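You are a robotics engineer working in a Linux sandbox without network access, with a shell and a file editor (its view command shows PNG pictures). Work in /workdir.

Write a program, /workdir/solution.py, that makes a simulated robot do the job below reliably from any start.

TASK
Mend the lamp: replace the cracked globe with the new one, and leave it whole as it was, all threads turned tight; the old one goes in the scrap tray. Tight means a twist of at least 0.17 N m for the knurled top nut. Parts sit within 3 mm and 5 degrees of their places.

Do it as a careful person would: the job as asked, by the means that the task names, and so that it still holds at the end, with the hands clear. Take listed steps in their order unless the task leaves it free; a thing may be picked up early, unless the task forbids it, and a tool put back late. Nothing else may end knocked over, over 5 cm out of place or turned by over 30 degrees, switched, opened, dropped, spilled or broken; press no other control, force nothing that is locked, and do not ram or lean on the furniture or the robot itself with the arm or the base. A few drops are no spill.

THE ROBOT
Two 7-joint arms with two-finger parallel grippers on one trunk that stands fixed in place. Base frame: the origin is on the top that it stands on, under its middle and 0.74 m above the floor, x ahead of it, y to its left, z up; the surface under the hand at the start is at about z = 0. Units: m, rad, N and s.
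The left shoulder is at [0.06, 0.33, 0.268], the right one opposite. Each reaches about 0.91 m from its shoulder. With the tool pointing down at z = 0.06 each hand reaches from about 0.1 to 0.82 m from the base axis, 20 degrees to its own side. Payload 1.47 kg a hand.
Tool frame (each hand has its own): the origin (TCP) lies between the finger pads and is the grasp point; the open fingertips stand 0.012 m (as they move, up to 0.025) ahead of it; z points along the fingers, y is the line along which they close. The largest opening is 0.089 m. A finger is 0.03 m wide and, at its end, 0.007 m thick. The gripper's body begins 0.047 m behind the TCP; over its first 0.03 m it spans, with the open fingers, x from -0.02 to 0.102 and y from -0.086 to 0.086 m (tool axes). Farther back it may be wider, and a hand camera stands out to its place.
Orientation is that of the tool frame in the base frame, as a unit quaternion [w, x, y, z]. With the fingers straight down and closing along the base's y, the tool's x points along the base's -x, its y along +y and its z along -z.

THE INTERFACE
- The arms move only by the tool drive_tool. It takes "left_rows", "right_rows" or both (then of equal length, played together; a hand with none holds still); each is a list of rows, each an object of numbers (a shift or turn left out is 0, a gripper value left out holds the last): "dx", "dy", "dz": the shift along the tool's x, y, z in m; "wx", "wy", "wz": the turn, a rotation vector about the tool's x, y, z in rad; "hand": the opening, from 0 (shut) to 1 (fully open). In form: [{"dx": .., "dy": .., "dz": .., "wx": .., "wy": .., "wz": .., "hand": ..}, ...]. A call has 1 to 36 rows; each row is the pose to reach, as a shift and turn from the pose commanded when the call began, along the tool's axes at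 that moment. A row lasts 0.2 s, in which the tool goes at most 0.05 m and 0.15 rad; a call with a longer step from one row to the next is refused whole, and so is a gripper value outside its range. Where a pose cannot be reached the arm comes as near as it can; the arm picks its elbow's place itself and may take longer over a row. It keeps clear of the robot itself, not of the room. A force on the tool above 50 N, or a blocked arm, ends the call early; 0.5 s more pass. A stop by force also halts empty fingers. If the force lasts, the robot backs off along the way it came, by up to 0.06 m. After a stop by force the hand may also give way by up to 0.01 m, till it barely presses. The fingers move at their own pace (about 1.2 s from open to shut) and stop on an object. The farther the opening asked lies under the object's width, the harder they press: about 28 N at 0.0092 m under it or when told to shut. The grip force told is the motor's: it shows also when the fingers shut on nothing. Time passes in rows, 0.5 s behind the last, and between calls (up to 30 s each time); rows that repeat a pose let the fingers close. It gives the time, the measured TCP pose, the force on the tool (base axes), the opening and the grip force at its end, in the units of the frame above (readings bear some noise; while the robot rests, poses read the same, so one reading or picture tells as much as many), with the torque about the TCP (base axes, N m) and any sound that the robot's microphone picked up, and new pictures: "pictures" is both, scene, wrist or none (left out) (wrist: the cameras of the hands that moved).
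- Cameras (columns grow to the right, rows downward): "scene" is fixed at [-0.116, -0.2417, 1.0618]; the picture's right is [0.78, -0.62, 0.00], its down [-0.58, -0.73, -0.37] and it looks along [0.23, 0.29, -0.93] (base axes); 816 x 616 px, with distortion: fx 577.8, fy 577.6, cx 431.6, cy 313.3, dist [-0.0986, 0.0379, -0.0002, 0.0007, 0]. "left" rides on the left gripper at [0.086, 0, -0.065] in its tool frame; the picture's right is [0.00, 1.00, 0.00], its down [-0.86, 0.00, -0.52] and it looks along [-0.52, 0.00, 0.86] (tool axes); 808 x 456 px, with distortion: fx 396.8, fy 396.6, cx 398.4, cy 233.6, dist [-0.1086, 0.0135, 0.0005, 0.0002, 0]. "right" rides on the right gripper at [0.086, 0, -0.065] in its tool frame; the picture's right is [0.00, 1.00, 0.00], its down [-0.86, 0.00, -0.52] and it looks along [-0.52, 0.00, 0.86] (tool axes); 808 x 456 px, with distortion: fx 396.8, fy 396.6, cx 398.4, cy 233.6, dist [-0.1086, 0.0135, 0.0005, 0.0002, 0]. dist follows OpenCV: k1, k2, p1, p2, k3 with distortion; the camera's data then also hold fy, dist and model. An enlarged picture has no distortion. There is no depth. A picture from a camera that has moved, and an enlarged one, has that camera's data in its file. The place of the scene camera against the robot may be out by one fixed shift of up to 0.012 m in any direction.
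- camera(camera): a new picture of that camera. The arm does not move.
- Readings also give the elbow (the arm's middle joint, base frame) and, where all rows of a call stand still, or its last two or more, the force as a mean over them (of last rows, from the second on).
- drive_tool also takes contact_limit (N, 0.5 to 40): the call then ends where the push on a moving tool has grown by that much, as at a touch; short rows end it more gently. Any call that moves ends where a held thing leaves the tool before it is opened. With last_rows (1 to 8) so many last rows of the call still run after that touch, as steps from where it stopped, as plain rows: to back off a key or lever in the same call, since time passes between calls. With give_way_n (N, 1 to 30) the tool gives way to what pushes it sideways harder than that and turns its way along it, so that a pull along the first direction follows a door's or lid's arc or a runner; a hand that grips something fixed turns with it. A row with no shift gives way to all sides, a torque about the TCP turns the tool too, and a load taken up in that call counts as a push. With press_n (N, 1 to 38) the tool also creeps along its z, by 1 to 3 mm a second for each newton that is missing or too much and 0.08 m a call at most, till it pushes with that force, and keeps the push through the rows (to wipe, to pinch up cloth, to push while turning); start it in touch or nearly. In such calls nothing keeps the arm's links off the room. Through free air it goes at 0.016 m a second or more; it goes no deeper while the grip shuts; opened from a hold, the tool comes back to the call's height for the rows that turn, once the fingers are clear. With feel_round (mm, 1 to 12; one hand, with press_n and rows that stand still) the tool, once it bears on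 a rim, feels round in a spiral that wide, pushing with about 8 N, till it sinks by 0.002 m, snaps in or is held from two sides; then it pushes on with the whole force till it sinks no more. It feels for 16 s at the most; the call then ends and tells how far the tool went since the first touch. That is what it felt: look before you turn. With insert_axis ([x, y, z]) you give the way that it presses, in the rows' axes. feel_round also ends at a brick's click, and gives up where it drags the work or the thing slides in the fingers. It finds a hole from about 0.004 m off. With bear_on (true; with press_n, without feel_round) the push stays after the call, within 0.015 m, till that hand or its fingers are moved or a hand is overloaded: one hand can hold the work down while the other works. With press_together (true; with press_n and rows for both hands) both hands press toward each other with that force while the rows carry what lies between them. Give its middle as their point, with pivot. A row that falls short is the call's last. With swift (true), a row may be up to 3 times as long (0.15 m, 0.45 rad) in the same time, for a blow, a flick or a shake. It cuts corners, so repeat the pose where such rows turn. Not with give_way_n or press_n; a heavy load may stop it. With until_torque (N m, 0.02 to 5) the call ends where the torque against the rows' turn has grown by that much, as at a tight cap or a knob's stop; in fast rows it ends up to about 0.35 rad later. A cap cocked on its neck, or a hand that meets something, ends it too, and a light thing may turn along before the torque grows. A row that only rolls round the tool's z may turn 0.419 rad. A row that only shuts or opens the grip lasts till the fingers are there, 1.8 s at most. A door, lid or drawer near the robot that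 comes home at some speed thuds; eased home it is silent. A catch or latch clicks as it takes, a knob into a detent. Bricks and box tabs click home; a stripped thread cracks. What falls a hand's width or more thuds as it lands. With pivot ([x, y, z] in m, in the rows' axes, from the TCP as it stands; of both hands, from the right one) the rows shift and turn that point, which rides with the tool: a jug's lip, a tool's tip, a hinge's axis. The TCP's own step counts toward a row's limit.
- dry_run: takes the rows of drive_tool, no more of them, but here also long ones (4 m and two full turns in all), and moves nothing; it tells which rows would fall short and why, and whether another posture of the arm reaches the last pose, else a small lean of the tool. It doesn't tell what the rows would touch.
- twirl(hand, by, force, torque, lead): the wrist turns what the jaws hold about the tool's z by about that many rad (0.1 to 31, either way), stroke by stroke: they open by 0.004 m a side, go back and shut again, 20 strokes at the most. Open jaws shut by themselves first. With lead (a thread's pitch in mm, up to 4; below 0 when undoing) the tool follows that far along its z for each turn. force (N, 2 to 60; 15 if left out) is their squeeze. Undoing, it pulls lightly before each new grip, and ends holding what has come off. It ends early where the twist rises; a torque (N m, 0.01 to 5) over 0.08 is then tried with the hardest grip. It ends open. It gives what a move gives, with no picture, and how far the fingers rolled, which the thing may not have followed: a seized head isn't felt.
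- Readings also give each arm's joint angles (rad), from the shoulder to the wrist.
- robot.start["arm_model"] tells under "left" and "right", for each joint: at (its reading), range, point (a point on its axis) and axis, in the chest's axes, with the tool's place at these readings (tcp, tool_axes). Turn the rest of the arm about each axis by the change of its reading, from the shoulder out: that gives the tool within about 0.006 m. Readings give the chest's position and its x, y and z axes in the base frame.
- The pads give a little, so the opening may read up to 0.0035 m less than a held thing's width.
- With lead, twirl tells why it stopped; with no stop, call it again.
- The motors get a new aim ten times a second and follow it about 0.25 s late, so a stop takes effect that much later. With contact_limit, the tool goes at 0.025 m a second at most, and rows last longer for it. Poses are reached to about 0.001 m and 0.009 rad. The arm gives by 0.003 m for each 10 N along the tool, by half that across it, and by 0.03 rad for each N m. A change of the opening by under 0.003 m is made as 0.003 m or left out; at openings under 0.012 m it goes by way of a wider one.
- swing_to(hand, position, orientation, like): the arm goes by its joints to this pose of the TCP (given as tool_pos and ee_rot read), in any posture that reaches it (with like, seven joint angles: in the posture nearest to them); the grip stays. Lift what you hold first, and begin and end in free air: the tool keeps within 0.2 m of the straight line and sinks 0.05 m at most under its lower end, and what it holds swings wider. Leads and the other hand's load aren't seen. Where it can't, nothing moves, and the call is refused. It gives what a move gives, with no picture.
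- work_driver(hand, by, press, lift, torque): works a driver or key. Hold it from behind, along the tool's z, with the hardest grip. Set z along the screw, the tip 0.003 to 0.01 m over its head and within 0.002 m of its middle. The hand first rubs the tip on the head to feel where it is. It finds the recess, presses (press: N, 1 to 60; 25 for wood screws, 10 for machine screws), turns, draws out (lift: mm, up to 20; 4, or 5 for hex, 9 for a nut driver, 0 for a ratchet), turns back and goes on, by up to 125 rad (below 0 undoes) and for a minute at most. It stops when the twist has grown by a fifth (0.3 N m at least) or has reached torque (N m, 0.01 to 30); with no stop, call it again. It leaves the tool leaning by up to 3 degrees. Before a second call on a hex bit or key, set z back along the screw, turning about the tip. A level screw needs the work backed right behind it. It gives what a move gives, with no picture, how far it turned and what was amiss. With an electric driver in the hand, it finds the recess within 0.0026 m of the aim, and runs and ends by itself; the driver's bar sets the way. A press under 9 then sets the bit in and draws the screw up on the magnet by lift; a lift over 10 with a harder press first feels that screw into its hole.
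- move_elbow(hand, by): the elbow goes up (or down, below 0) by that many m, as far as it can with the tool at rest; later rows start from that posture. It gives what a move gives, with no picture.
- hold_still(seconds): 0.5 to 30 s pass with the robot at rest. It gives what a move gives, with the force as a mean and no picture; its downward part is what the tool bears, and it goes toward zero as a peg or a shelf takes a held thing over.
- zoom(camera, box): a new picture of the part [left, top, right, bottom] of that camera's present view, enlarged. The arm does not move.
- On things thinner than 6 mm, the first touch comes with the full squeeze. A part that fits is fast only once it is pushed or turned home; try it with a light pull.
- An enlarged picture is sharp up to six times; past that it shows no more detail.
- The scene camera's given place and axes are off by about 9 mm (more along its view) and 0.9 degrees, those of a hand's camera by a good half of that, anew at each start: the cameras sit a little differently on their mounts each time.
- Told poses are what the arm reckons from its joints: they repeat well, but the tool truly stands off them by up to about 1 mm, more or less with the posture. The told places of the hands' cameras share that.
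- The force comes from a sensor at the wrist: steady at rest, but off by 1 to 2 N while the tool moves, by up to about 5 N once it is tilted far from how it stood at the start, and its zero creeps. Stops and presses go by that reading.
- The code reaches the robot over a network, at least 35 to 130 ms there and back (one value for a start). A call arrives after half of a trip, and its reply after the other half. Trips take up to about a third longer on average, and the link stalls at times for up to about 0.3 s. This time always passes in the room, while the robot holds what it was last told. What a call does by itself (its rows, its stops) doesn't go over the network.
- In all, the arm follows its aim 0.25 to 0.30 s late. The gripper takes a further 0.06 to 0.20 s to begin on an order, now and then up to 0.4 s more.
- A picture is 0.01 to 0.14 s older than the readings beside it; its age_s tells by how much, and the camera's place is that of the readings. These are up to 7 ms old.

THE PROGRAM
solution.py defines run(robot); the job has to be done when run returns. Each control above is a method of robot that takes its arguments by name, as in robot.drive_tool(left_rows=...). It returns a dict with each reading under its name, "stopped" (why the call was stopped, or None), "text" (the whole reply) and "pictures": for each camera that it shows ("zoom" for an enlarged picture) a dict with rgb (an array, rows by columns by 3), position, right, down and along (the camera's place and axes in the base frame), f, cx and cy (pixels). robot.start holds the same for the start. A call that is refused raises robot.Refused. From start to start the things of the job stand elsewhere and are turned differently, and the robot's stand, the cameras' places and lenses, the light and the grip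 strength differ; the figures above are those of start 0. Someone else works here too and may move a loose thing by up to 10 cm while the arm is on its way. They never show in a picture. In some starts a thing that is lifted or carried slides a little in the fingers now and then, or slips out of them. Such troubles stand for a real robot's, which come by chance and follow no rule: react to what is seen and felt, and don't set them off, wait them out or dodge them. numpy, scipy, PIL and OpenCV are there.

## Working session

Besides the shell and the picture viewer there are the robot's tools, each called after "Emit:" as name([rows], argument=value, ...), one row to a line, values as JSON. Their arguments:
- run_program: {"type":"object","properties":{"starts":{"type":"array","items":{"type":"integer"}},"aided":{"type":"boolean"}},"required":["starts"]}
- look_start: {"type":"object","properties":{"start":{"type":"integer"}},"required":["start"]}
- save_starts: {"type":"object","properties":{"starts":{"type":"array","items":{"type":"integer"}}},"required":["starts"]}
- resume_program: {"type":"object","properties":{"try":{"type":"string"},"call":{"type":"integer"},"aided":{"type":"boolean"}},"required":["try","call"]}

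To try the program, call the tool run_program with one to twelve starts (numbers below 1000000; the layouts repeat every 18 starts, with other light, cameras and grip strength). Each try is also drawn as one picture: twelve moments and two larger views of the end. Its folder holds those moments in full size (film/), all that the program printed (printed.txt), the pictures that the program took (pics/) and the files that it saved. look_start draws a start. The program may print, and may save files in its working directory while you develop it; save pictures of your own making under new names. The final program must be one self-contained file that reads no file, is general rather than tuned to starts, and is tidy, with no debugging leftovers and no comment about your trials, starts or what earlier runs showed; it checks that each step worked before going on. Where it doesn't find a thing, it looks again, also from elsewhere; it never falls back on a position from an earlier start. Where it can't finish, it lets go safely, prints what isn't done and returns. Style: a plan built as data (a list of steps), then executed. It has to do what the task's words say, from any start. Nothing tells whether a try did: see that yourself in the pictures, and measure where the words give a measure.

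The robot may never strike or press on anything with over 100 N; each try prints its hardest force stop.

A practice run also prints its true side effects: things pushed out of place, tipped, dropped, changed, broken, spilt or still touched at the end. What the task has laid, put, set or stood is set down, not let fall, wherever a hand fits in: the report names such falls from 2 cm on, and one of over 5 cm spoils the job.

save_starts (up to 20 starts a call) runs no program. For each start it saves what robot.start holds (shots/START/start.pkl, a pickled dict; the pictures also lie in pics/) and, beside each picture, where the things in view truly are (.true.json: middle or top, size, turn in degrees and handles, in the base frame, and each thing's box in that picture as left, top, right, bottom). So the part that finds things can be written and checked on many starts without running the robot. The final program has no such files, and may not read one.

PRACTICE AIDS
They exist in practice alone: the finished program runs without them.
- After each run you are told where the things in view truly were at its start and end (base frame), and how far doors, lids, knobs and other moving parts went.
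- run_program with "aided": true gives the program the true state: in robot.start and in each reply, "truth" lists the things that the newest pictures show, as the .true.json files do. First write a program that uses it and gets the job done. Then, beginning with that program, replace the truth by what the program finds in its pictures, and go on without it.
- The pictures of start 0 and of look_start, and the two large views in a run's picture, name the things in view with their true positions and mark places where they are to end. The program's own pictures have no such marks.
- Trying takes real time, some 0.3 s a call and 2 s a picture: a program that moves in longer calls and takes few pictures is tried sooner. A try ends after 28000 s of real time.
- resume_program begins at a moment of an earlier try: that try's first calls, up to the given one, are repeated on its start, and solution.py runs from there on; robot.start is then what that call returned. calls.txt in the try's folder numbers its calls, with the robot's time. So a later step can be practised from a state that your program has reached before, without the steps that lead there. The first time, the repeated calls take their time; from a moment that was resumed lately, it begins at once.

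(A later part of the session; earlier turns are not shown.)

```bash
cd /workdir; sed -n 300,376p src/j_work.py; cat src/i_job.py
```

```text
        for share in (0.3, 0, 0):
            arm.bear(force + share * self.push * UP)
        arm.set_jaws(PARTS['top nut'].opening)
        arm.aim = arm.pose
        self.rise(arm)
        return twists

    def stroke(self, arm, angle, press, **options):
        """Grips the nut and turns it along its thread; returns how far the hand rolled."""
        arm.shut_on('top nut')
        axes = arm.pose[1]
        arm.roll(angle, LEAD * angle + press, **options)
        rolled = roll_between(axes, arm.pose[1])
        self.undone -= rolled
        return rolled

    def shift_grip(self, arm, rolled, axes):
        """Lets the nut go after a stroke, and rolls the hand back to these axes."""
        grasp = self.nut_on_lamp().foot + PARTS['top nut'].grip * UP
        arm.set_jaws(NUT_CLEAR)
        arm.roll(-rolled, arm.aim[0][2] - grasp[2])
        arm.settle(grasp, axes)

    def unscrew(self, arm):
        """Turns the loosened nut till it is off its thread, and ends holding it."""
        axes = arm.aim[1]
        if self.undone >= WHOLE_THREAD:
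            arm.shut_on('top nut')
            if self.comes_free(arm):
                return
        while self.undone < WHOLE_THREAD + 9:
            near_end = self.undone > WHOLE_THREAD - STROKE - 1
            rolled = self.stroke(arm, -STROKE, -0.0005, until_torque=0.1) if near_end else self.stroke(arm, -STROKE, STROKE_PRESS)
            if near_end and self.comes_free(arm):
                self.undone = WHOLE_THREAD
                return
            self.shift_grip(arm, rolled, axes)
            if rolled > -STROKE / 2:
                raise Trouble('the top nut does not turn')
        self.undone = WHOLE_THREAD
        raise Trouble('the top nut does not come off')

    def start_thread(self, arm):
        """Turns the nut, which lies on the rod, till its thread holds."""
        arm.roll(STROKE, pauses=2, step=0.3, press_n=4, until_torque=0.08)
        if self.comes_free(arm):
            arm.hold(self.stack[-1], part_at('top nut', arm.pose[0] - PARTS['top nut'].grip * UP))
            self.restack(self.stack[:-1])
            raise Trouble('the thread did not take the top nut')
        self.undone = WHOLE_THREAD - STROKE

    # ---- putting

    def see_load(self, arm, view):
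        """Measures how the part sits in the fingers."""
        thought, axes = arm.holding, arm.pose[1]
        body, _, found = fit([view], thought, [0.0005, 0.0015, 0.001, 0, 0, 0], (), FIRST_FIT[3:], axes=axes)
        slid, _, slid_found = fit([view], thought, [0.004, 0.0015, 0.006, 0.005, 0.06, 0], (), FIRST_FIT, axes=axes)
        change = max(np.linalg.norm(slid.foot - thought.foot) / 0.0018, np.linalg.norm(slid.axis - thought.axis) / 0.03)
        if change > 1 and slid_found > found + 0.15:
            body, found = slid, slid_found
        if found > 0.35:
            arm.hold(arm.load, body)

    def bring_load(self, arm, foot, **options):
        """Moves the hand so that the held part stands upright with its foot there."""
        axes = arm.aim[1]
        lean = np.cross(axes @ arm.held.axis, UP)
        axes = turned(lean) @ axes if np.linalg.norm(lean) > 0.02 else axes
        return arm.drive(foot + arm.held.height / 2 * UP - axes @ arm.held.middle, axes, **options)

    def lower_load(self, arm, foot, entry):
        """Lowers the held part till it touches; returns how far it then stands above the foot given."""
        if not self.bring_load(arm, np.r_[foot[:2], entry + 0.005], step=0.005, contact_limit=5):
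            if not self.bring_load(arm, foot - 0.01 * UP, step=0.002, contact_limit=3.5):
                return -np.inf
        return arm.holding.foot[2] - foot[2]

# ---------------------------------------------------------------- the job

Station = namedtuple('Station', 'arm cost postures')
FIRST_FIT = (30, 20, 12, 8, 5, 2.5, 2, 1.5, 1.5)
ON_BENCH = np.array([0.01, 0.01, 0, 0, 0, 0])
LAID_OUT = ('lamp', 'tray', 'new globe')


class Moved(Trouble):
    """A thing is not where it was thought to be, so the step is planned anew."""


def cheapest(stations):
    return min(stations, key=lambda station: station.cost)


class Workshop:
    """Knows where things are, looks at them, and brings a hand over them."""

    def __init__(self, robot):
        self.robot, self.readings = robot, dict(robot.start)
        self.arms = [Arm(robot, self.readings, side) for side in ('left', 'right')]
        self.first_places = [place for arm in self.arms for place in (arm.chain.base, arm.pose[0])]
        self.first_bulk = np.vstack([arm.bulk()[0][:, :3] for arm in self.arms])
        self.stack, self.things, self.mounts = ['cracked globe', 'shade', 'cowl', 'top nut'], {}, {}
        self.cameras = list(robot.start['pictures'])
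        self.views = [self.look(camera, picture=robot.start['pictures'][camera]) for camera in self.cameras]
        self.room, self.astray, self.mirages = None, {}, []

    def other(self, arm):
        return self.arms[arm is self.arms[0]]

    def restack(self, stack):
        self.stack, self.things['lamp'] = stack, lamp_with(stack, self.things['lamp'].foot)

    # ---- looking

    def look(self, camera, focus=None, picture=None):
        view = View(picture or self.robot.camera(camera=camera)['pictures'][camera], self.mounts.get(camera))
        within = np.inf if focus is None else view.depth(focus.middle)
        view.cover_balls(MAST[:, :3], MAST[:, 3], within)
        for arm in self.arms:
            bulk, link = arm.bulk()
            if arm.side == camera:
                view.cover_fingers(*arm.pose, arm.width, 0.002 if camera in self.mounts else 0.012)
                bulk = bulk[link < 5]
            view.cover_balls(bulk[:, :3], bulk[:, 3] + 0.004, within)
        return view

    def keep_views(self, camera, views):
        """Adds to the views that the room is mapped from, and corrects all by what is known of the cameras."""
        self.cameras, self.views = self.cameras + [camera] * len(views), self.views + views
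        for camera, view in zip(self.cameras, self.views):
            view.remount(self.mounts.get(camera))

    def map_room(self):
        self.room = Room(self.views, self.things.values(), self.first_places, self.first_bulk)

    def rivals(self, name):
        """The things that take up places where that one cannot be; a part gone astray may lie in the tray."""
        return [thing for other, thing in self.things.items() if other != name and not (other == 'tray' and name in self.astray)]

    def matches(self, name, views, centre, reach, least=0.2):
        """Places where the views show that thing, best first."""
        centre = centre * [1, 1, 0]
        if name == 'tray':
            bodies = [Tray(centre, yaw) for yaw in np.linspace(0, np.pi, 4 if reach > 0.3 else 10, endpoint=False)]
        else:
            bodies = [lamp_with(self.stack, centre) if name == 'lamp' else part_at(name, centre)]
        if name in self.astray:
            bodies += [part_lying(name, centre, np.pi / 2, heading) for heading in np.arange(4) * np.pi / 4]
        taken = [thing for thing in self.rivals(name) if thing.radius >= TANK.radius]
        return [body for score, body in search(views, bodies, reach) if score > least
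                and all(apart(body.middle, other.foot) > 0.6 * other.radius + 0.7 * body.radius for other in taken)
                and all(apart(body.middle, mirage) > 0.035 for mirage in self.mirages)]

    def find(self, name, views):
        """Searches the whole bench for a thing, a lost part first where it was lost; tells whether the views show it.
        The room was mapped while the lamp was whole, so a part that seems to lie in clutter is only a picture."""
        for centre, reach in [(self.astray.get(name), 0.2)] * (name in self.astray) + [(np.array([0.3, 0, 0]), 0.75)]:
            for body in self.matches(name, views, centre, reach, 0.3):
                if name not in self.astray or self.room.may_lie(body.middle):
                    self.things[name] = body
                    return True
        return False

    def mask_rivals(self, name, views):
        for view, thing in itertools.product(views, self.rivals(name)):
            view.cover_body(thing)
        return views

    def look_round(self, name, arm=None):
        """New views from all cameras, and all round that arm's hand, with the other things masked."""
        views = [self.look(camera) for camera in ('scene', 'left', 'right')]
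        return self.mask_rivals(name, views + (self.look_about(arm, [arm.aim[0]] * 2) if arm else []))

    def look_about(self, arm, places, target=None):
        """Takes the hand to these places in turn, each time rolled to face a new way; returns its views from there."""
        planner, rolls, facings, views = self.planner(arm, alone=False), np.arange(-7, 8) * 0.35, [0.0], []
        for place in places:
            costs = [planner.glide(arm.posture[None], place, roll * UP, target)[0][0] for roll in rolls]
            novelty = np.arccos(np.cos(np.subtract.outer(facings[-1] + rolls, facings))).min(1)
            roll = rolls[np.argmin(costs - 8 * novelty)]
            facings.append(facings[-1] + roll)
            arm.drive(place, arm.aim[1] @ turned(roll * UP))
            views.append(self.look(arm.side, self.things.get(target)))
        return views

    def hunt(self, name, views):
        """Searches for a thing in the views given, then from one lookout after another."""
        if self.find(name, views):
            return
        if self.room is None:
            self.map_room()
        hubs = [self.things[key].foot for key in dict.fromkeys((name, 'lamp')) if key in self.things]
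        hubs = [self.astray.get(name)] * (name in self.astray) + hubs + [np.mean(self.first_places, 0)]
        for place in hubs + [hubs[0] + np.r_[0.22 * way, 0] for way in CIRCLE[::4]]:
            station = cheapest(self.station(arm, place, 0.44, [0.45], None) for arm in self.arms)
            if station.cost < 40 and not self.planner(station.arm).ventures(station.postures[None])[0]:
                self.travel(station)
                if self.find(name, self.look_round(name, station.arm)):
                    return
        self.mirages = []
        raise Trouble(f'the {name} is nowhere to be seen')

    def sight(self, arm, name, view=None):
        """Finds a thing under the hand exactly, looking again while it shifts; says so if it has moved far."""
        first = self.things[name]
        for _ in range(5):
            thought = self.things[name]
            view = view or self.look(arm.side, thought)
            seen = self.make_out(arm, name, view)
            if seen is None:
                self.rise(arm)
                if name in PARTS:
                    self.astray[name] = thought.foot
                else:
                    self.hunt(name, self.look_round(name))
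                raise Moved(f'the {name} was not under the hand')
            self.things[name] = seen
            if arm.side not in self.mounts and name != 'tray' and apart(seen.foot, first.foot) < 0.06:
                self.calibrate(arm, name, view)
                raise Moved(f'the {arm.side} camera is set')
            if apart(seen.foot, first.foot) > 0.025:
                raise Moved(f'the {name} stands elsewhere')
            if apart(seen.foot, thought.foot) < (0.012 if name == 'tray' else 0.004):
                return view
            view = None
        raise Moved(f'the {name} does not stand still')

    def make_out(self, arm, name, view):
        thought, hiding = self.things[name], [arm.holding] if arm.load else []
        if name == 'tray' or arm.side not in self.mounts:
            for body in hiding:
                view.cover_body(body)
            return next(iter(self.matches(name, [view], thought.foot, 0.15)), None)
        body, _, found = fit([view], thought, ON_BENCH, hiding, FIRST_FIT[2:])
        if found > 0.5:
            return body
        fits = [fit([view], match, ON_BENCH, hiding, FIRST_FIT[1:])
                for match in self.matches(name, [view], thought.foot, 0.15)[:3]]
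        body, _, found = max(fits + [(body, None, found)], key=lambda result: result[2])
        return body if found > 0.3 else None

    def calibrate(self, arm, name, first_view):
        """Finds how the hand's camera is mounted, from looks at one thing with the hand rolled to and fro."""
        thing, top = self.things[name], arm.aim[0]
        low = np.r_[thing.foot[:2], max(thing.foot[2] + thing.height + 0.05, top[2] - 0.17)]
        views = [first_view] + self.look_about(arm, (low, top), name)
        thing, mount, found = fit(views, thing, 2 * ON_BENCH, (), FIRST_FIT, np.zeros(6))
        if found < 0.3:
            raise Trouble(f'the {name} does not show clearly')
        self.things[name], self.mounts[arm.side] = thing, mount
        self.keep_views(arm.side, views)
        self.map_room()

    # ---- getting there

    def planner(self, arm, alone=True, extra=None):
        """A planner for the arm; alone, it reckons that the other arm will make way."""
        (bulk, link), base = self.other(arm).bulk(), self.other(arm).chain.base
        fixed = np.vstack([bulk[link < 2], balls(base + 0.3 * UP, base + 0.42 * UP, 0.06)]) if alone else bulk
        return Planner(arm.chain, arm.extra_balls() if extra is None else extra, self.room, self.things,
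                       np.vstack([MAST, fixed]), bulk[link >= 2], arm.shunned)

    def station(self, arm, place, low, highs, target, rolls=(0.0,), extra=None, coming_from=None, aside=0.0):
        """The best way for an arm to work over a place; the first of the heights and rolls are the ones liked best."""
        planner, best = self.planner(arm, extra=extra), Station(arm, np.inf, None)
        posture = arm.posture if coming_from is None else coming_from
        for roll, high in itertools.product(rolls, highs):
            makeshift = 12 * abs(roll - rolls[0]) + 60 * (highs[0] - high)
            if makeshift < best.cost - 8:
                costs, postures = planner.stations(place, low, high, target, roll, aside)
                costs += makeshift + duration(posture, postures[:, 0]) + planner.hindrance(posture, postures[:, 0])
                if costs.min() < best.cost:
                    best = Station(arm, costs.min(), postures[costs.argmin()])
        return best

    def slanted_station(self, arm, positions, headings, slants, penalties, target=None, extra=None):
        """The best way for an arm to come to any one of these poses."""
        planner, best = self.planner(arm, extra=extra), Station(arm, np.inf, None)
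        for swivel in (0.0, -0.8, 0.8):
            costs, postures = planner.slanted_stations(positions, headings, slants, target, swivel)
            costs += penalties + duration(arm.posture, postures[:, 0])
            if costs.min() < best.cost:
                best = Station(arm, costs.min(), postures[costs.argmin()])
        return best

    def travel(self, station):
        """Brings the arm to the top of a station, the other arm making way if it has to."""
        arm, goal = station.arm, station.postures[0]
        if station.cost >= BLOCKED:
            raise Trouble('the place is out of reach')
        cost, route = self.planner(arm).route(arm.posture, goal)
        try:
            if cost >= BLOCKED:
                raise Trouble('no clear way was found')
            needed = np.vstack([np.linspace(a, b, 8) for a, b in zip(route, route[1:])] + [station.postures])
            centres, radii, _ = arm.chain.bulk(needed, arm.extra_balls())
            self.make_way(self.other(arm), centres.reshape(-1, 3), np.tile(radii, len(needed)))
            for posture in route[1:]:
                arm.swing(posture)
        except Slipped:
            raise
        except Trouble:
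            arm.shunned.append(goal)
            raise

    def make_way(self, arm, needed, needed_radii):
        def gap(postures, others=needed, other_radii=needed_radii, first_link=2):
            centres, radii, link = arm.chain.bulk(postures, arm.extra_balls())
            far = link >= first_link
            return np.array([ball_gap(row[far], radii[far], others, other_radii) for row in centres])

        present = gap(arm.posture[None])[0]
        if present > ELBOW_ROOM:
            return
        planner, chain = self.planner(arm, alone=False), arm.chain
        bearing, reach, height = np.array(list(itertools.product(np.arange(-2.6, 2.7, 0.2), (0.28, 0.42), (0.4, 0.55)))).T
        postures = chain.upright(chain.base + np.c_[reach * np.cos(bearing), reach * np.sin(bearing), height])
        postures[:, 6] = np.clip(arm.posture[6], -2.3, 2.3)
        gaps = gap(postures)
        costs = planner.crowding(postures) + 2 * strain(gaps, 0.25) + BLOCKED * (gaps < 0.01) + duration(arm.posture, postures)
        over_things = np.array([np.r_[thing.foot[:2], z] for thing in self.things.values() for z in (0.42, 0.56)])
        costs += 15 * ramp(gap(postures, over_things, 0.1, 4), 0.1, 0)
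        for k in np.argsort(costs)[:5]:
            if 0.01 < present > gaps[k] - 0.01:
                return
            if costs[k] < BLOCKED and self.go_round(arm, postures[k]):
                return
        self.go_round(self.other(arm), self.other(arm).chain.at)
        raise Trouble(f'the {arm.side} arm could not make way')

    def go_round(self, arm, goal):
        """Takes an arm to a posture, past the other one as it stands; tells whether there was a way."""
        cost, route = self.planner(arm, alone=False).route(arm.posture, goal)
        for posture in route[1:] if cost < BLOCKED else ():
            arm.swing(posture)
        return cost < BLOCKED

    def rise(self, arm):
        """Takes the hand straight up toward the height for travel, as far as it goes with ease.
        A slanted hand first goes back the way it came, and is righted."""
        (place, axes), planner = arm.aim, self.planner(arm, alone=False)
        if axes[2, 2] > -0.98:
            if place[2] < 0.1:
                arm.drive(place - RUN_IN * axes[:, 2], step=0.02)
            arm.rise_to(SLANT_HEIGHT)
            arm.drive(arm.aim[0], facing([np.arctan2(-axes[0, 1], axes[1, 1])], [0])[0])
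        place = arm.aim[0]
        heights = np.arange(TRAVEL_HEIGHT, place[2] - 0.005, -0.01)
        if len(heights) > 1:
            places = place + np.outer(heights - place[2], UP)
            postures = planner.glide(np.tile(arm.posture, (len(heights), 1)), places)[1][:, -1]
            heights = arm.chain.pose(postures)[0][:, 2]
            arm.rise_to(heights[np.argmin(planner.crowding(postures) + planner.awkwardness(postures) - 200 * heights)])
```

```bash
cd /workdir; cat src/e_chain.py src/f_room.py src/g_route.py
```

```text
# ---------------------------------------------------------------- the arm's build

def balls(a, b, radius):
    """Balls (x, y, z, radius) that fill a capsule."""
    count = int(np.ceil(np.linalg.norm(np.subtract(b, a)) / max(0.9 * radius, 0.012))) + 1
    return np.c_[np.linspace(a, b, count), np.full(count, radius)]


# Capsules of the right arm with all joints at zero, from its base: (link, end, end, radius). The left is its mirror.
LINKS = [(0, (0, 0, .03), (0, 0, .16), .057), (1, (0, 0, .21), (0, 0, .268), .052),
         (2, (0, .078, .268), (0, .078, .38), .05), (2, (0, .03, .385), (0, 0, .45), .05),
         (3, (.015, 0, .5), (.052, 0, .56), .048), (4, (.052, -.058, .56), (-.025, -.058, .645), .045),
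         (4, (-.025, 0, .65), (-.025, 0, .77), .043), (5, (-.025, -.03, .8), (-.025, -.06, .84), .035),
         (5, (-.025, -.055, .87), (-.025, -.055, .905), .038), (6, (-.025, 0, .903), (-.06, 0, .903), .044),
         (6, (-.101, 0, .89), (-.101, 0, .99), .043)]
# The gripper's body, knuckles, side box and camera, in the tool frame.
GRIPPER = np.vstack([balls((0, -.022, -.115), (0, .022, -.115), .036), balls((0, -.028, -.08), (0, .028, -.08), .03),
                     balls((0, -.066, -.06), (0, .066, -.06), .021), balls((-.04, 0, -.12), (-.04, 0, -.095), .023),
                     balls((.055, 0, -.087), (.088, 0, -.072), .019)])
MAST = np.vstack([balls((0, 0, .02), (0, 0, .06), .047), balls((.04, 0, .1), (-.08, 0, .1), .032),
                  balls((0, 0, .13), (-.115, 0, .55), .024), balls((-.12, 0, .58), (-.16, 0, .78), .035),
                  balls((-.138, -.02, .85), (-.138, .02, .85), .048)])


def finger_balls(width):
    tip = fingertip(width)
    return np.array([(x, side * (width / 2 + out), tip - back, radius) for side in (-1, 1) for x in (-0.008, 0.008)
                     for out, back, radius in ((0.004, 0.008, 0.008), (0.007, 0.024, 0.01), (0.012, 0.043, 0.014))])


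def body_balls(body):
    """Balls that about fill a small body."""
    radius = min(0.45 * body.radius, body.height / 2)
    heights = np.linspace(radius, body.height - radius, 3)
    centres = body.rings([body.radius - 0.8 * radius] * 3, heights)[:, ::3].reshape(-1, 3)
    return np.c_[centres, np.full(len(centres), radius)]


class Chain:
    """One arm's kinematics, for many postures at a time."""

    def __init__(self, start, side):
        model = start['arm_model'][side]
        chest, origin = np.array(start['chest axes'], float).T, np.array(start['chest position'], float)
        self.at, self.limits = np.array(model['at'], float), np.array(model['range'], float).T
        self.points, self.axes = np.array(model['point']) @ chest.T + origin, unit(np.array(model['axis']) @ chest.T)
        self.tcp, self.tool = chest @ model['tcp'] + origin, chest @ np.array(model['tool_axes']).T
        self.base, self.sense = self.points[0] * [1, 1, 0], np.sign(self.axes[0, 2])
        self.skews = np.cross(np.eye(3), self.axes[:, None])
        turns, shifts = self.frames(np.zeros((1, 7)))
        parts = [(link, balls(a, b, radius)) for link, a, b, radius in LINKS]
        self.link = np.concatenate([[link] * len(part) for link, part in parts])
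        self.balls = np.vstack([part for _, part in parts])
        placed = self.balls[:, :3] * [1, self.sense, 1] + self.base - shifts[0, self.link]
        self.balls[:, :3] = np.einsum('bji,bj->bi', turns[0, self.link], placed)

    def frames(self, q):
        """Turn and shift of each link from where it stood in the model."""
        angle = (q - self.at)[..., None, None]
        own = np.eye(3) + np.sin(angle) * self.skews + (1 - np.cos(angle)) * (self.skews @ self.skews)
        turns, shifts = [np.tile(np.eye(3), (len(q), 1, 1))], [np.zeros((len(q), 3))]
        for i, point in enumerate(self.points):
            turns.append(turns[-1] @ own[:, i])
            shifts.append(shifts[-1] + (turns[-2] - turns[-1]) @ point)
        return np.stack(turns, 1), np.stack(shifts, 1)

    def pose(self, q):
        turns, shifts = self.frames(q)
        return turns[:, 7] @ self.tcp + shifts[:, 7], turns[:, 7] @ self.tool

    def bulk(self, q, extra):
        """Centres, radii and links of the balls of the arm, the gripper (link 7) and the extra ones (tool frame, link 8)."""
        turns, shifts = self.frames(q)
        hand = np.vstack([GRIPPER, extra])
        points = np.vstack([self.balls[:, :3], self.tcp + hand[:, :3] @ self.tool.T])
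        link = np.r_[self.link, [7] * len(GRIPPER), [8] * len(extra)]
        centres = np.einsum('nbij,bj->nbi', turns[:, np.minimum(link, 7)], points) + shifts[:, np.minimum(link, 7)]
        return centres, np.r_[self.balls[:, 3], hand[:, 3]], link

    def motion(self, q):
        """The tool's place and axes, and how each joint shifts and turns it (turns weighed by 0.3 m)."""
        turns, shifts = self.frames(q)
        tcp, tool = turns[:, 7] @ self.tcp + shifts[:, 7], turns[:, 7] @ self.tool
        spins = np.einsum('njab,jb->nja', turns[:, :7], self.axes)
        levers = tcp[:, None] - np.einsum('njab,jb->nja', turns[:, :7], self.points) - shifts[:, :7]
        return tcp, tool, np.concatenate([np.cross(spins, levers), 0.3 * spins], 2)

    def solve(self, q, position, axes, rounds=5, any_roll=False):
        """Moves the postures to a tool pose by the least joint motion; returns them and which have got there."""
        for _ in range(rounds + 1):
            tcp, tool, rates = self.motion(q)
            if any_roll:
                twist = np.cross(tool[..., 2], axes[..., 2])
            else:
                twist = Rotation.from_matrix(axes @ tool.transpose(0, 2, 1)).as_rotvec()
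            miss = np.c_[position - tcp, 0.3 * twist]
            step = (rates @ np.linalg.solve(rates.transpose(0, 2, 1) @ rates + 1e-4 * np.eye(6), miss[..., None]))[..., 0]
            q = np.clip(q + step / np.maximum(1, abs(step).max(1, keepdims=True) / 0.5), *self.limits)
        return q, (np.linalg.norm(miss, axis=1) < 5e-4) & (np.sum(tool[..., 2] * axes[..., 2], -1) > 0.9)

    def upright(self, places, swivel=0.0):
        """Plain postures that point the tool down at these places, with the elbow up and swivelled that far."""
        q = np.tile([0, -0.3, swivel, 2, 0, 1.3, 0], (len(places), 1))
        q[:, 0] = self.sense * np.arctan2(*(places - self.base).T[1::-1]) - swivel
        return self.solve(q, places, DOWNWARD, rounds=12, any_roll=True)[0]

# ---------------------------------------------------------------- the room

CELL = 0.015
GRID = np.stack(np.meshgrid(*(np.arange(low, high, CELL) for low, high in ((-0.7, 1.1), (-1.2, 1.2), (0, 0.31))),
                            indexing='ij'), -1)


def field_at(field, points):
    index = np.moveaxis(points[..., :field.ndim] - GRID[0, 0, 0, :field.ndim], -1, 0) / CELL
    return ndimage.map_coordinates(field, index, order=1, mode='nearest')


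def hull_of(points):
    """The cells of the ground that lie in the convex hull of the points."""
    index = np.round((points[:, 1::-1] - GRID[0, 0, 0, 1::-1]) / CELL).astype(np.int32)
    return cv2.fillConvexPoly(np.zeros(GRID.shape[:2], np.uint8), cv2.convexHull(index), 1) > 0


def signed_distance(cells):
    return (ndimage.distance_transform_edt(~cells) - ndimage.distance_transform_edt(cells)) * CELL


class Room:
    """What the pictures tell of the space over the bench: a ray that ends on wood has met nothing on its way.
    Walls are of wood too, so the ground is trusted only near the things, the places and the robot's points."""

    def __init__(self, views, things, places, robot):
        free, barred = np.zeros((2,) + GRID.shape[:3], bool)
        for view in views:
            wood, clear = (view.colours[WOOD] > 0.5).astype(np.uint8), view.clear * view.roomy
            wood = cv2.morphologyEx(wood, cv2.MORPH_CLOSE, np.ones((7, 7), np.uint8)) * clear
            unknown = np.ones_like(wood)
            for thing in things:
                for _, points in thing.patches():
                    view.fill(unknown, points, 0)
            pixels, depth = view.pixels(GRID), view.depth(GRID)
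            doubt = np.where(depth > 0.05, view.doubt * view.f / np.maximum(depth, 0.05), np.inf)
            inward = [view.sample(cv2.distanceTransform(mask, cv2.DIST_L2, 3), pixels)
                      for mask in (wood, clear - wood, unknown)]
            free |= inward[0] > 0.4 * doubt
            barred |= (inward[1] > 2) & (inward[2] > 1.5 * doubt)
        trusted = np.vstack([places] + [thing.foot for thing in things])
        beyond = [ndimage.distance_transform_edt(~hull_of(x)) * CELL for x in (trusted, np.vstack([trusted, robot]))]
        self.trust = np.maximum(0.16 - beyond[0], 0.08 - beyond[1])
        self.bare = ndimage.distance_transform_edt(free[..., 0]) * CELL - CELL / 2
        bench = hull_of(np.vstack([GRID[self.bare > 0.04][:, 0], trusted]))
        clutter = barred & ~free
        clutter &= ndimage.binary_opening(clutter[..., 0] & bench, np.ones((3, 3)))[..., None]
        clutter[0, 0, 0] = True
        self.clutter = signed_distance(clutter)

    def trust_up_to(self, body):
        """A part that is known to lie on the bench shows that no wall stands between it and the trusted ground."""
        inside = hull_of(np.vstack([GRID[self.trust > 0][:, 0, :2], body.middle[:2] + (body.radius + 0.01) * CIRCLE]))
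        self.trust = np.maximum(self.trust, signed_distance(~inside))

    def may_lie(self, place):
        """Whether a part could have come to lie there: not in clutter, nor far beyond the trusted ground."""
        clutter, ground = self.gaps(place[None])
        return clutter[0] > -0.01 and ground[0] > -0.2

    def gaps(self, points):
        """How far these points are from the clutter, and from the end of the trusted ground."""
        clutter = field_at(self.clutter, points) + np.maximum(points[..., 2] - GRID[0, 0, -1, 2], 0)
        return clutter, field_at(self.trust, points)

# ---------------------------------------------------------------- planning (costs are in seconds)

AWKWARD, BLOCKED = 150.0, 1000.0
TRAVEL_HEIGHT, SLANT_HEIGHT, RUN_IN = 0.34, 0.29, 0.07
OWN_ROOM, ELBOW_ROOM = 0.21, 0.035  # taken to be free round an arm's base; kept free between the arms


def strain(gap, margin=0.05):
    return 20 * np.maximum(1 - gap / margin, 0) ** 2


def duration(a, b):
    move = abs(a - b)
    return move.max(-1) + 0.4 * move[..., :6].sum(-1)


def ball_gap(centres, radii, others, other_radii):
    """The least gap between two sets of balls, for each posture."""
    square = np.sum(centres ** 2, -1)[..., None] + np.sum(others ** 2, -1)[..., None, :] \
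        - 2 * centres @ np.swapaxes(others, -1, -2)
    return (np.sqrt(np.maximum(square, 0)) - radii[:, None] - other_radii).min((-1, -2))


class Planner:
    """Finds postures and routes for one arm with what it holds (extra: balls in the tool frame).
    Of the rest of the robot, the fixed balls bar the way, and the yielding ones make way at a cost."""

    def __init__(self, chain, extra, room, things, fixed, yielding, shunned):
        self.chain, self.extra, self.room, self.things = chain, extra, room, things
        self.fixed, self.yielding, self.shunned = fixed, yielding, np.reshape(shunned, (-1, 7))

    def crowding(self, q, target=None):
        """What it costs to be in these postures. With a target, the hand may touch that thing, its fingers the bench."""
        centres, radii, link = self.chain.bulk(q, self.extra)
        moving, wary = link >= 2, (link >= 2) & ((link < 8) | (target is None))
        fixed, yielding = (ball_gap(centres[:, moving], radii[moving], x[:, :3], x[:, 3]) for x in (self.fixed, self.yielding))
        gaps = [fixed, (centres[:, wary, 2] - radii[wary]).min(1)]
        for outer, inner in ((link >= 7, link <= 3), ((link == 5) | (link == 6), link <= 2)):
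            gaps.append(ball_gap(centres[:, outer], radii[outer], centres[:, inner], radii[inner]))
        for name, thing in self.things.items():
            which = moving & (link < 7) if name == target else moving
            gaps.append((thing.gaps(centres[:, which]) - radii[which]).min(1))
        gap = np.min(gaps, 0)
        clutter, ground = self.room_gaps(centres[:, moving], radii[moving])
        return BLOCKED * (gap < 0.004) + strain(gap) + strain(clutter) \
            + np.interp(ground, (-0.3, -0.02, 0.03), (60, 22, 0)) + 12 * ramp(yielding, ELBOW_ROOM + 0.02, ELBOW_ROOM)

    def room_gaps(self, centres, radii):
        clutter, ground = self.room.gaps(centres)
        return [(x - radii).min(1) for x in (clutter, np.maximum(ground, OWN_ROOM - apart(centres, self.chain.base)))]

    def ventures(self, postures):
        """Whether the wrist or the gripper's body would go into clutter or leave the trusted ground, for each way."""
        centres, radii, link = self.chain.bulk(postures.reshape(-1, 7), self.extra)
        outer = (link >= 5) & (link < 8)
        return (np.minimum(*self.room_gaps(centres[:, outer], radii[outer])) < -0.01).reshape(len(postures), -1).any(1)

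    def awkwardness(self, q):
        """The cost of working near joint limits, near full stretch, or as in a posture that has failed."""
        spare = np.minimum(q - self.chain.limits[0], self.chain.limits[1] - q).min(1)
        agility = np.linalg.svd(self.chain.motion(q)[2], compute_uv=False)[:, -1]
        return strain(spare, 0.45) + strain(agility, 0.11) + BLOCKED * (agility < 0.025) + self.ill_fame(q)

    def ill_fame(self, q):
        return 20 * np.sum(abs(q[:, None] - self.shunned).max(2) < 0.35, 1)

    def glide(self, q, position, turn=0 * UP, target=None):
        """Follows a straight move of the tool, with a turn, from these postures: its cost and the postures on the way."""
        start, axes = self.chain.pose(q)
        count = int(np.ceil(max(np.linalg.norm(position - start, axis=1).max() / 0.06, abs(turn).max() / 0.5, 1)))
        steps, lost = [q], np.zeros(len(q), bool)
        for share in np.arange(1, count + 1) / count:
            q, reached = self.chain.solve(q, start + share * (position - start), axes @ turned(share * turn))
            steps.append(q)
            lost |= ~reached
        cost = np.max([self.crowding(step, target) + self.awkwardness(step) for step in steps], 0)
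        return cost + BLOCKED * lost, np.stack(steps, 1)

    def stations(self, place, low, high, target=None, roll=0.0, aside=0.0):
        """Ways to work up and down over a place, with a roll at the low end and a step aside at the top.
        Returns their costs and their postures (station, step, joint), which run from the top down."""
        chain, bottom = self.chain, np.r_[place[:2], low]
        seeds = np.random.default_rng(0).uniform(*(0.7 * chain.limits + 0.3 * chain.limits.mean(0)), (160, 7))
        seeds[:, 0] = chain.sense * np.arctan2(*(bottom - chain.base)[1::-1])
        seeds[:60, 1:6] = [-0.3, 0, 2, 0, 1.3] + 0.5 * seeds[:60, 1:6] * [0, 1, 0, 0, 0]
        q, reached = chain.solve(seeds, bottom, DOWNWARD, rounds=30, any_roll=True)
        reached &= (abs(q[:, 4]) < 1.4) & (q[:, 5] > 0)
        if not reached.any():
            return np.array([10 * BLOCKED]), chain.at[None, None]
        q = q[reached] * ([1] * 6 + [0])
        q = q[np.sort(np.unique(np.round(q / 0.3), axis=0, return_index=True)[1])]
        middles = np.arange(-6, 7) * 0.4 * (1 - abs(roll) / 5.5)
        q = (q[:, None] + np.outer(middles, np.eye(7)[6])).reshape(-1, 7)
        cost = self.crowding(q, target) + self.awkwardness(q) + 2 * abs(q[:, [2, 4]]).sum(1)
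        q = q[np.argsort(cost)[:130]]
        if roll:
            q = self.glide(q, bottom, -roll / 2 * UP, target)[1][:, -1]
        cost, column = self.glide(q, np.r_[place[:2], high], target=target)
        rolling, sweep = self.glide(q, bottom, roll * UP, target)
        top, axes = chain.pose(column[:, -1])
        stepping, step = self.glide(column[:, -1], top - aside * axes[..., 0], target=target)
        cost = np.max([cost, rolling, stepping], 0) + 0.5 * abs(q[:, [2, 4]]).sum(1)
        return cost, np.concatenate([column[:, ::-1], sweep, step[:, -1:]], 1)

    def slanted_stations(self, positions, headings, slants, target, swivel):
        """Ways to these poses: the hand comes to the top with its heading, leans there by its slant,
        goes straight down, and runs in along its fingers."""
        befores = positions - RUN_IN * facing(headings, slants)[..., 2]
        chain, tops, axes = self.chain, befores * [1, 1, 0] + SLANT_HEIGHT * UP, facing(headings, 0 * slants)
        q = chain.upright(tops, swivel)
        q[:, 6] = wrapped(q[:, 6] + np.sign(chain.axes[6] @ chain.tool[:, 2]) * roll_between(chain.pose(q)[1], axes))
        q, reached = chain.solve(q, tops, axes)
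        cost, postures = self.glide(q, tops, np.outer(slants, SIDEWAYS), target)
        for places in (befores, positions):
            leg, steps = self.glide(postures[:, -1], places, target=target)
            cost, postures = np.maximum(cost, leg), np.concatenate([postures, steps], 1)
        return cost + BLOCKED * (~reached | self.ventures(postures)) + abs(swivel), postures

    def hindrance(self, start, goals):
        """How much worse the direct way to each goal is than its ends; bounded, as there may be a way round."""
        ways = np.array([self.crowding(step) for step in np.linspace(start, goals, 9)])
        return np.minimum(ways.max(0) - ways[[0, -1]].max(0), 20)

    def leg_costs(self, starts, goals):
        counts = np.ceil(duration(starts, goals) / 0.16).astype(int) + 1
        q = np.vstack([np.linspace(a, b, n + 2)[1:-1] for a, b, n in zip(starts, goals, counts)])
        cost = np.concatenate([self.crowding(chunk) for chunk in np.array_split(q, len(q) // 150 + 1)])
        lean = 1 + self.chain.pose(q)[1][:, 2, 2]
        cost += self.ill_fame(q) + 60 * lean + BLOCKED * (lean > 0.2)
        return np.array([leg.max() + 0.1 * leg.sum() for leg in np.split(cost, np.cumsum(counts)[:-1])]) \
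            + duration(starts, goals) + 1

    def route(self, start, goal):
        """The cheapest way found from one posture to another, as its cost and the postures to go by."""
        best = self.leg_costs(start[None], goal[None])[0], [start, goal]
        fair = duration(start, goal) + 4 + 2 * self.crowding(np.array([start, goal])).max()
        for spread in (0.3, 0.7):
            if best[0] < fair + 20 * (spread > 0.5):
                break
            chance = np.random.default_rng(len(self.shunned))
            vias = start + np.outer(np.linspace(0, 1, 120), goal - start) + spread * chance.normal(size=(120, 7))
            places = self.chain.pose(vias)[0]
            places[:, 2] = np.clip(places[:, 2], 0.4, 0.55)
            vias[::2] = self.chain.solve(vias[::2], places[::2], DOWNWARD, any_roll=True)[0]
            vias = np.clip(vias, self.chain.limits[0] + 0.15, self.chain.limits[1] - 0.15)
            detour = self.crowding(vias) + 0.5 * self.awkwardness(vias) + duration(start, vias) + duration(vias, goal)
            nodes = np.vstack([start, vias[np.argsort(detour)[:int(12 + 20 * spread)]], goal])
            costs, pairs = np.zeros((len(nodes), len(nodes))), np.triu_indices(len(nodes), 1)
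            costs[pairs] = self.leg_costs(nodes[pairs[0]], nodes[pairs[1]])
            total, before = dijkstra(costs, directed=False, indices=len(nodes) - 1, return_predecessors=True)
            order = [0]
            while before[order[-1]] >= 0:
                order.append(before[order[-1]])
            if total[0] < best[0]:
                best = total[0], list(nodes[order])
        return best
```

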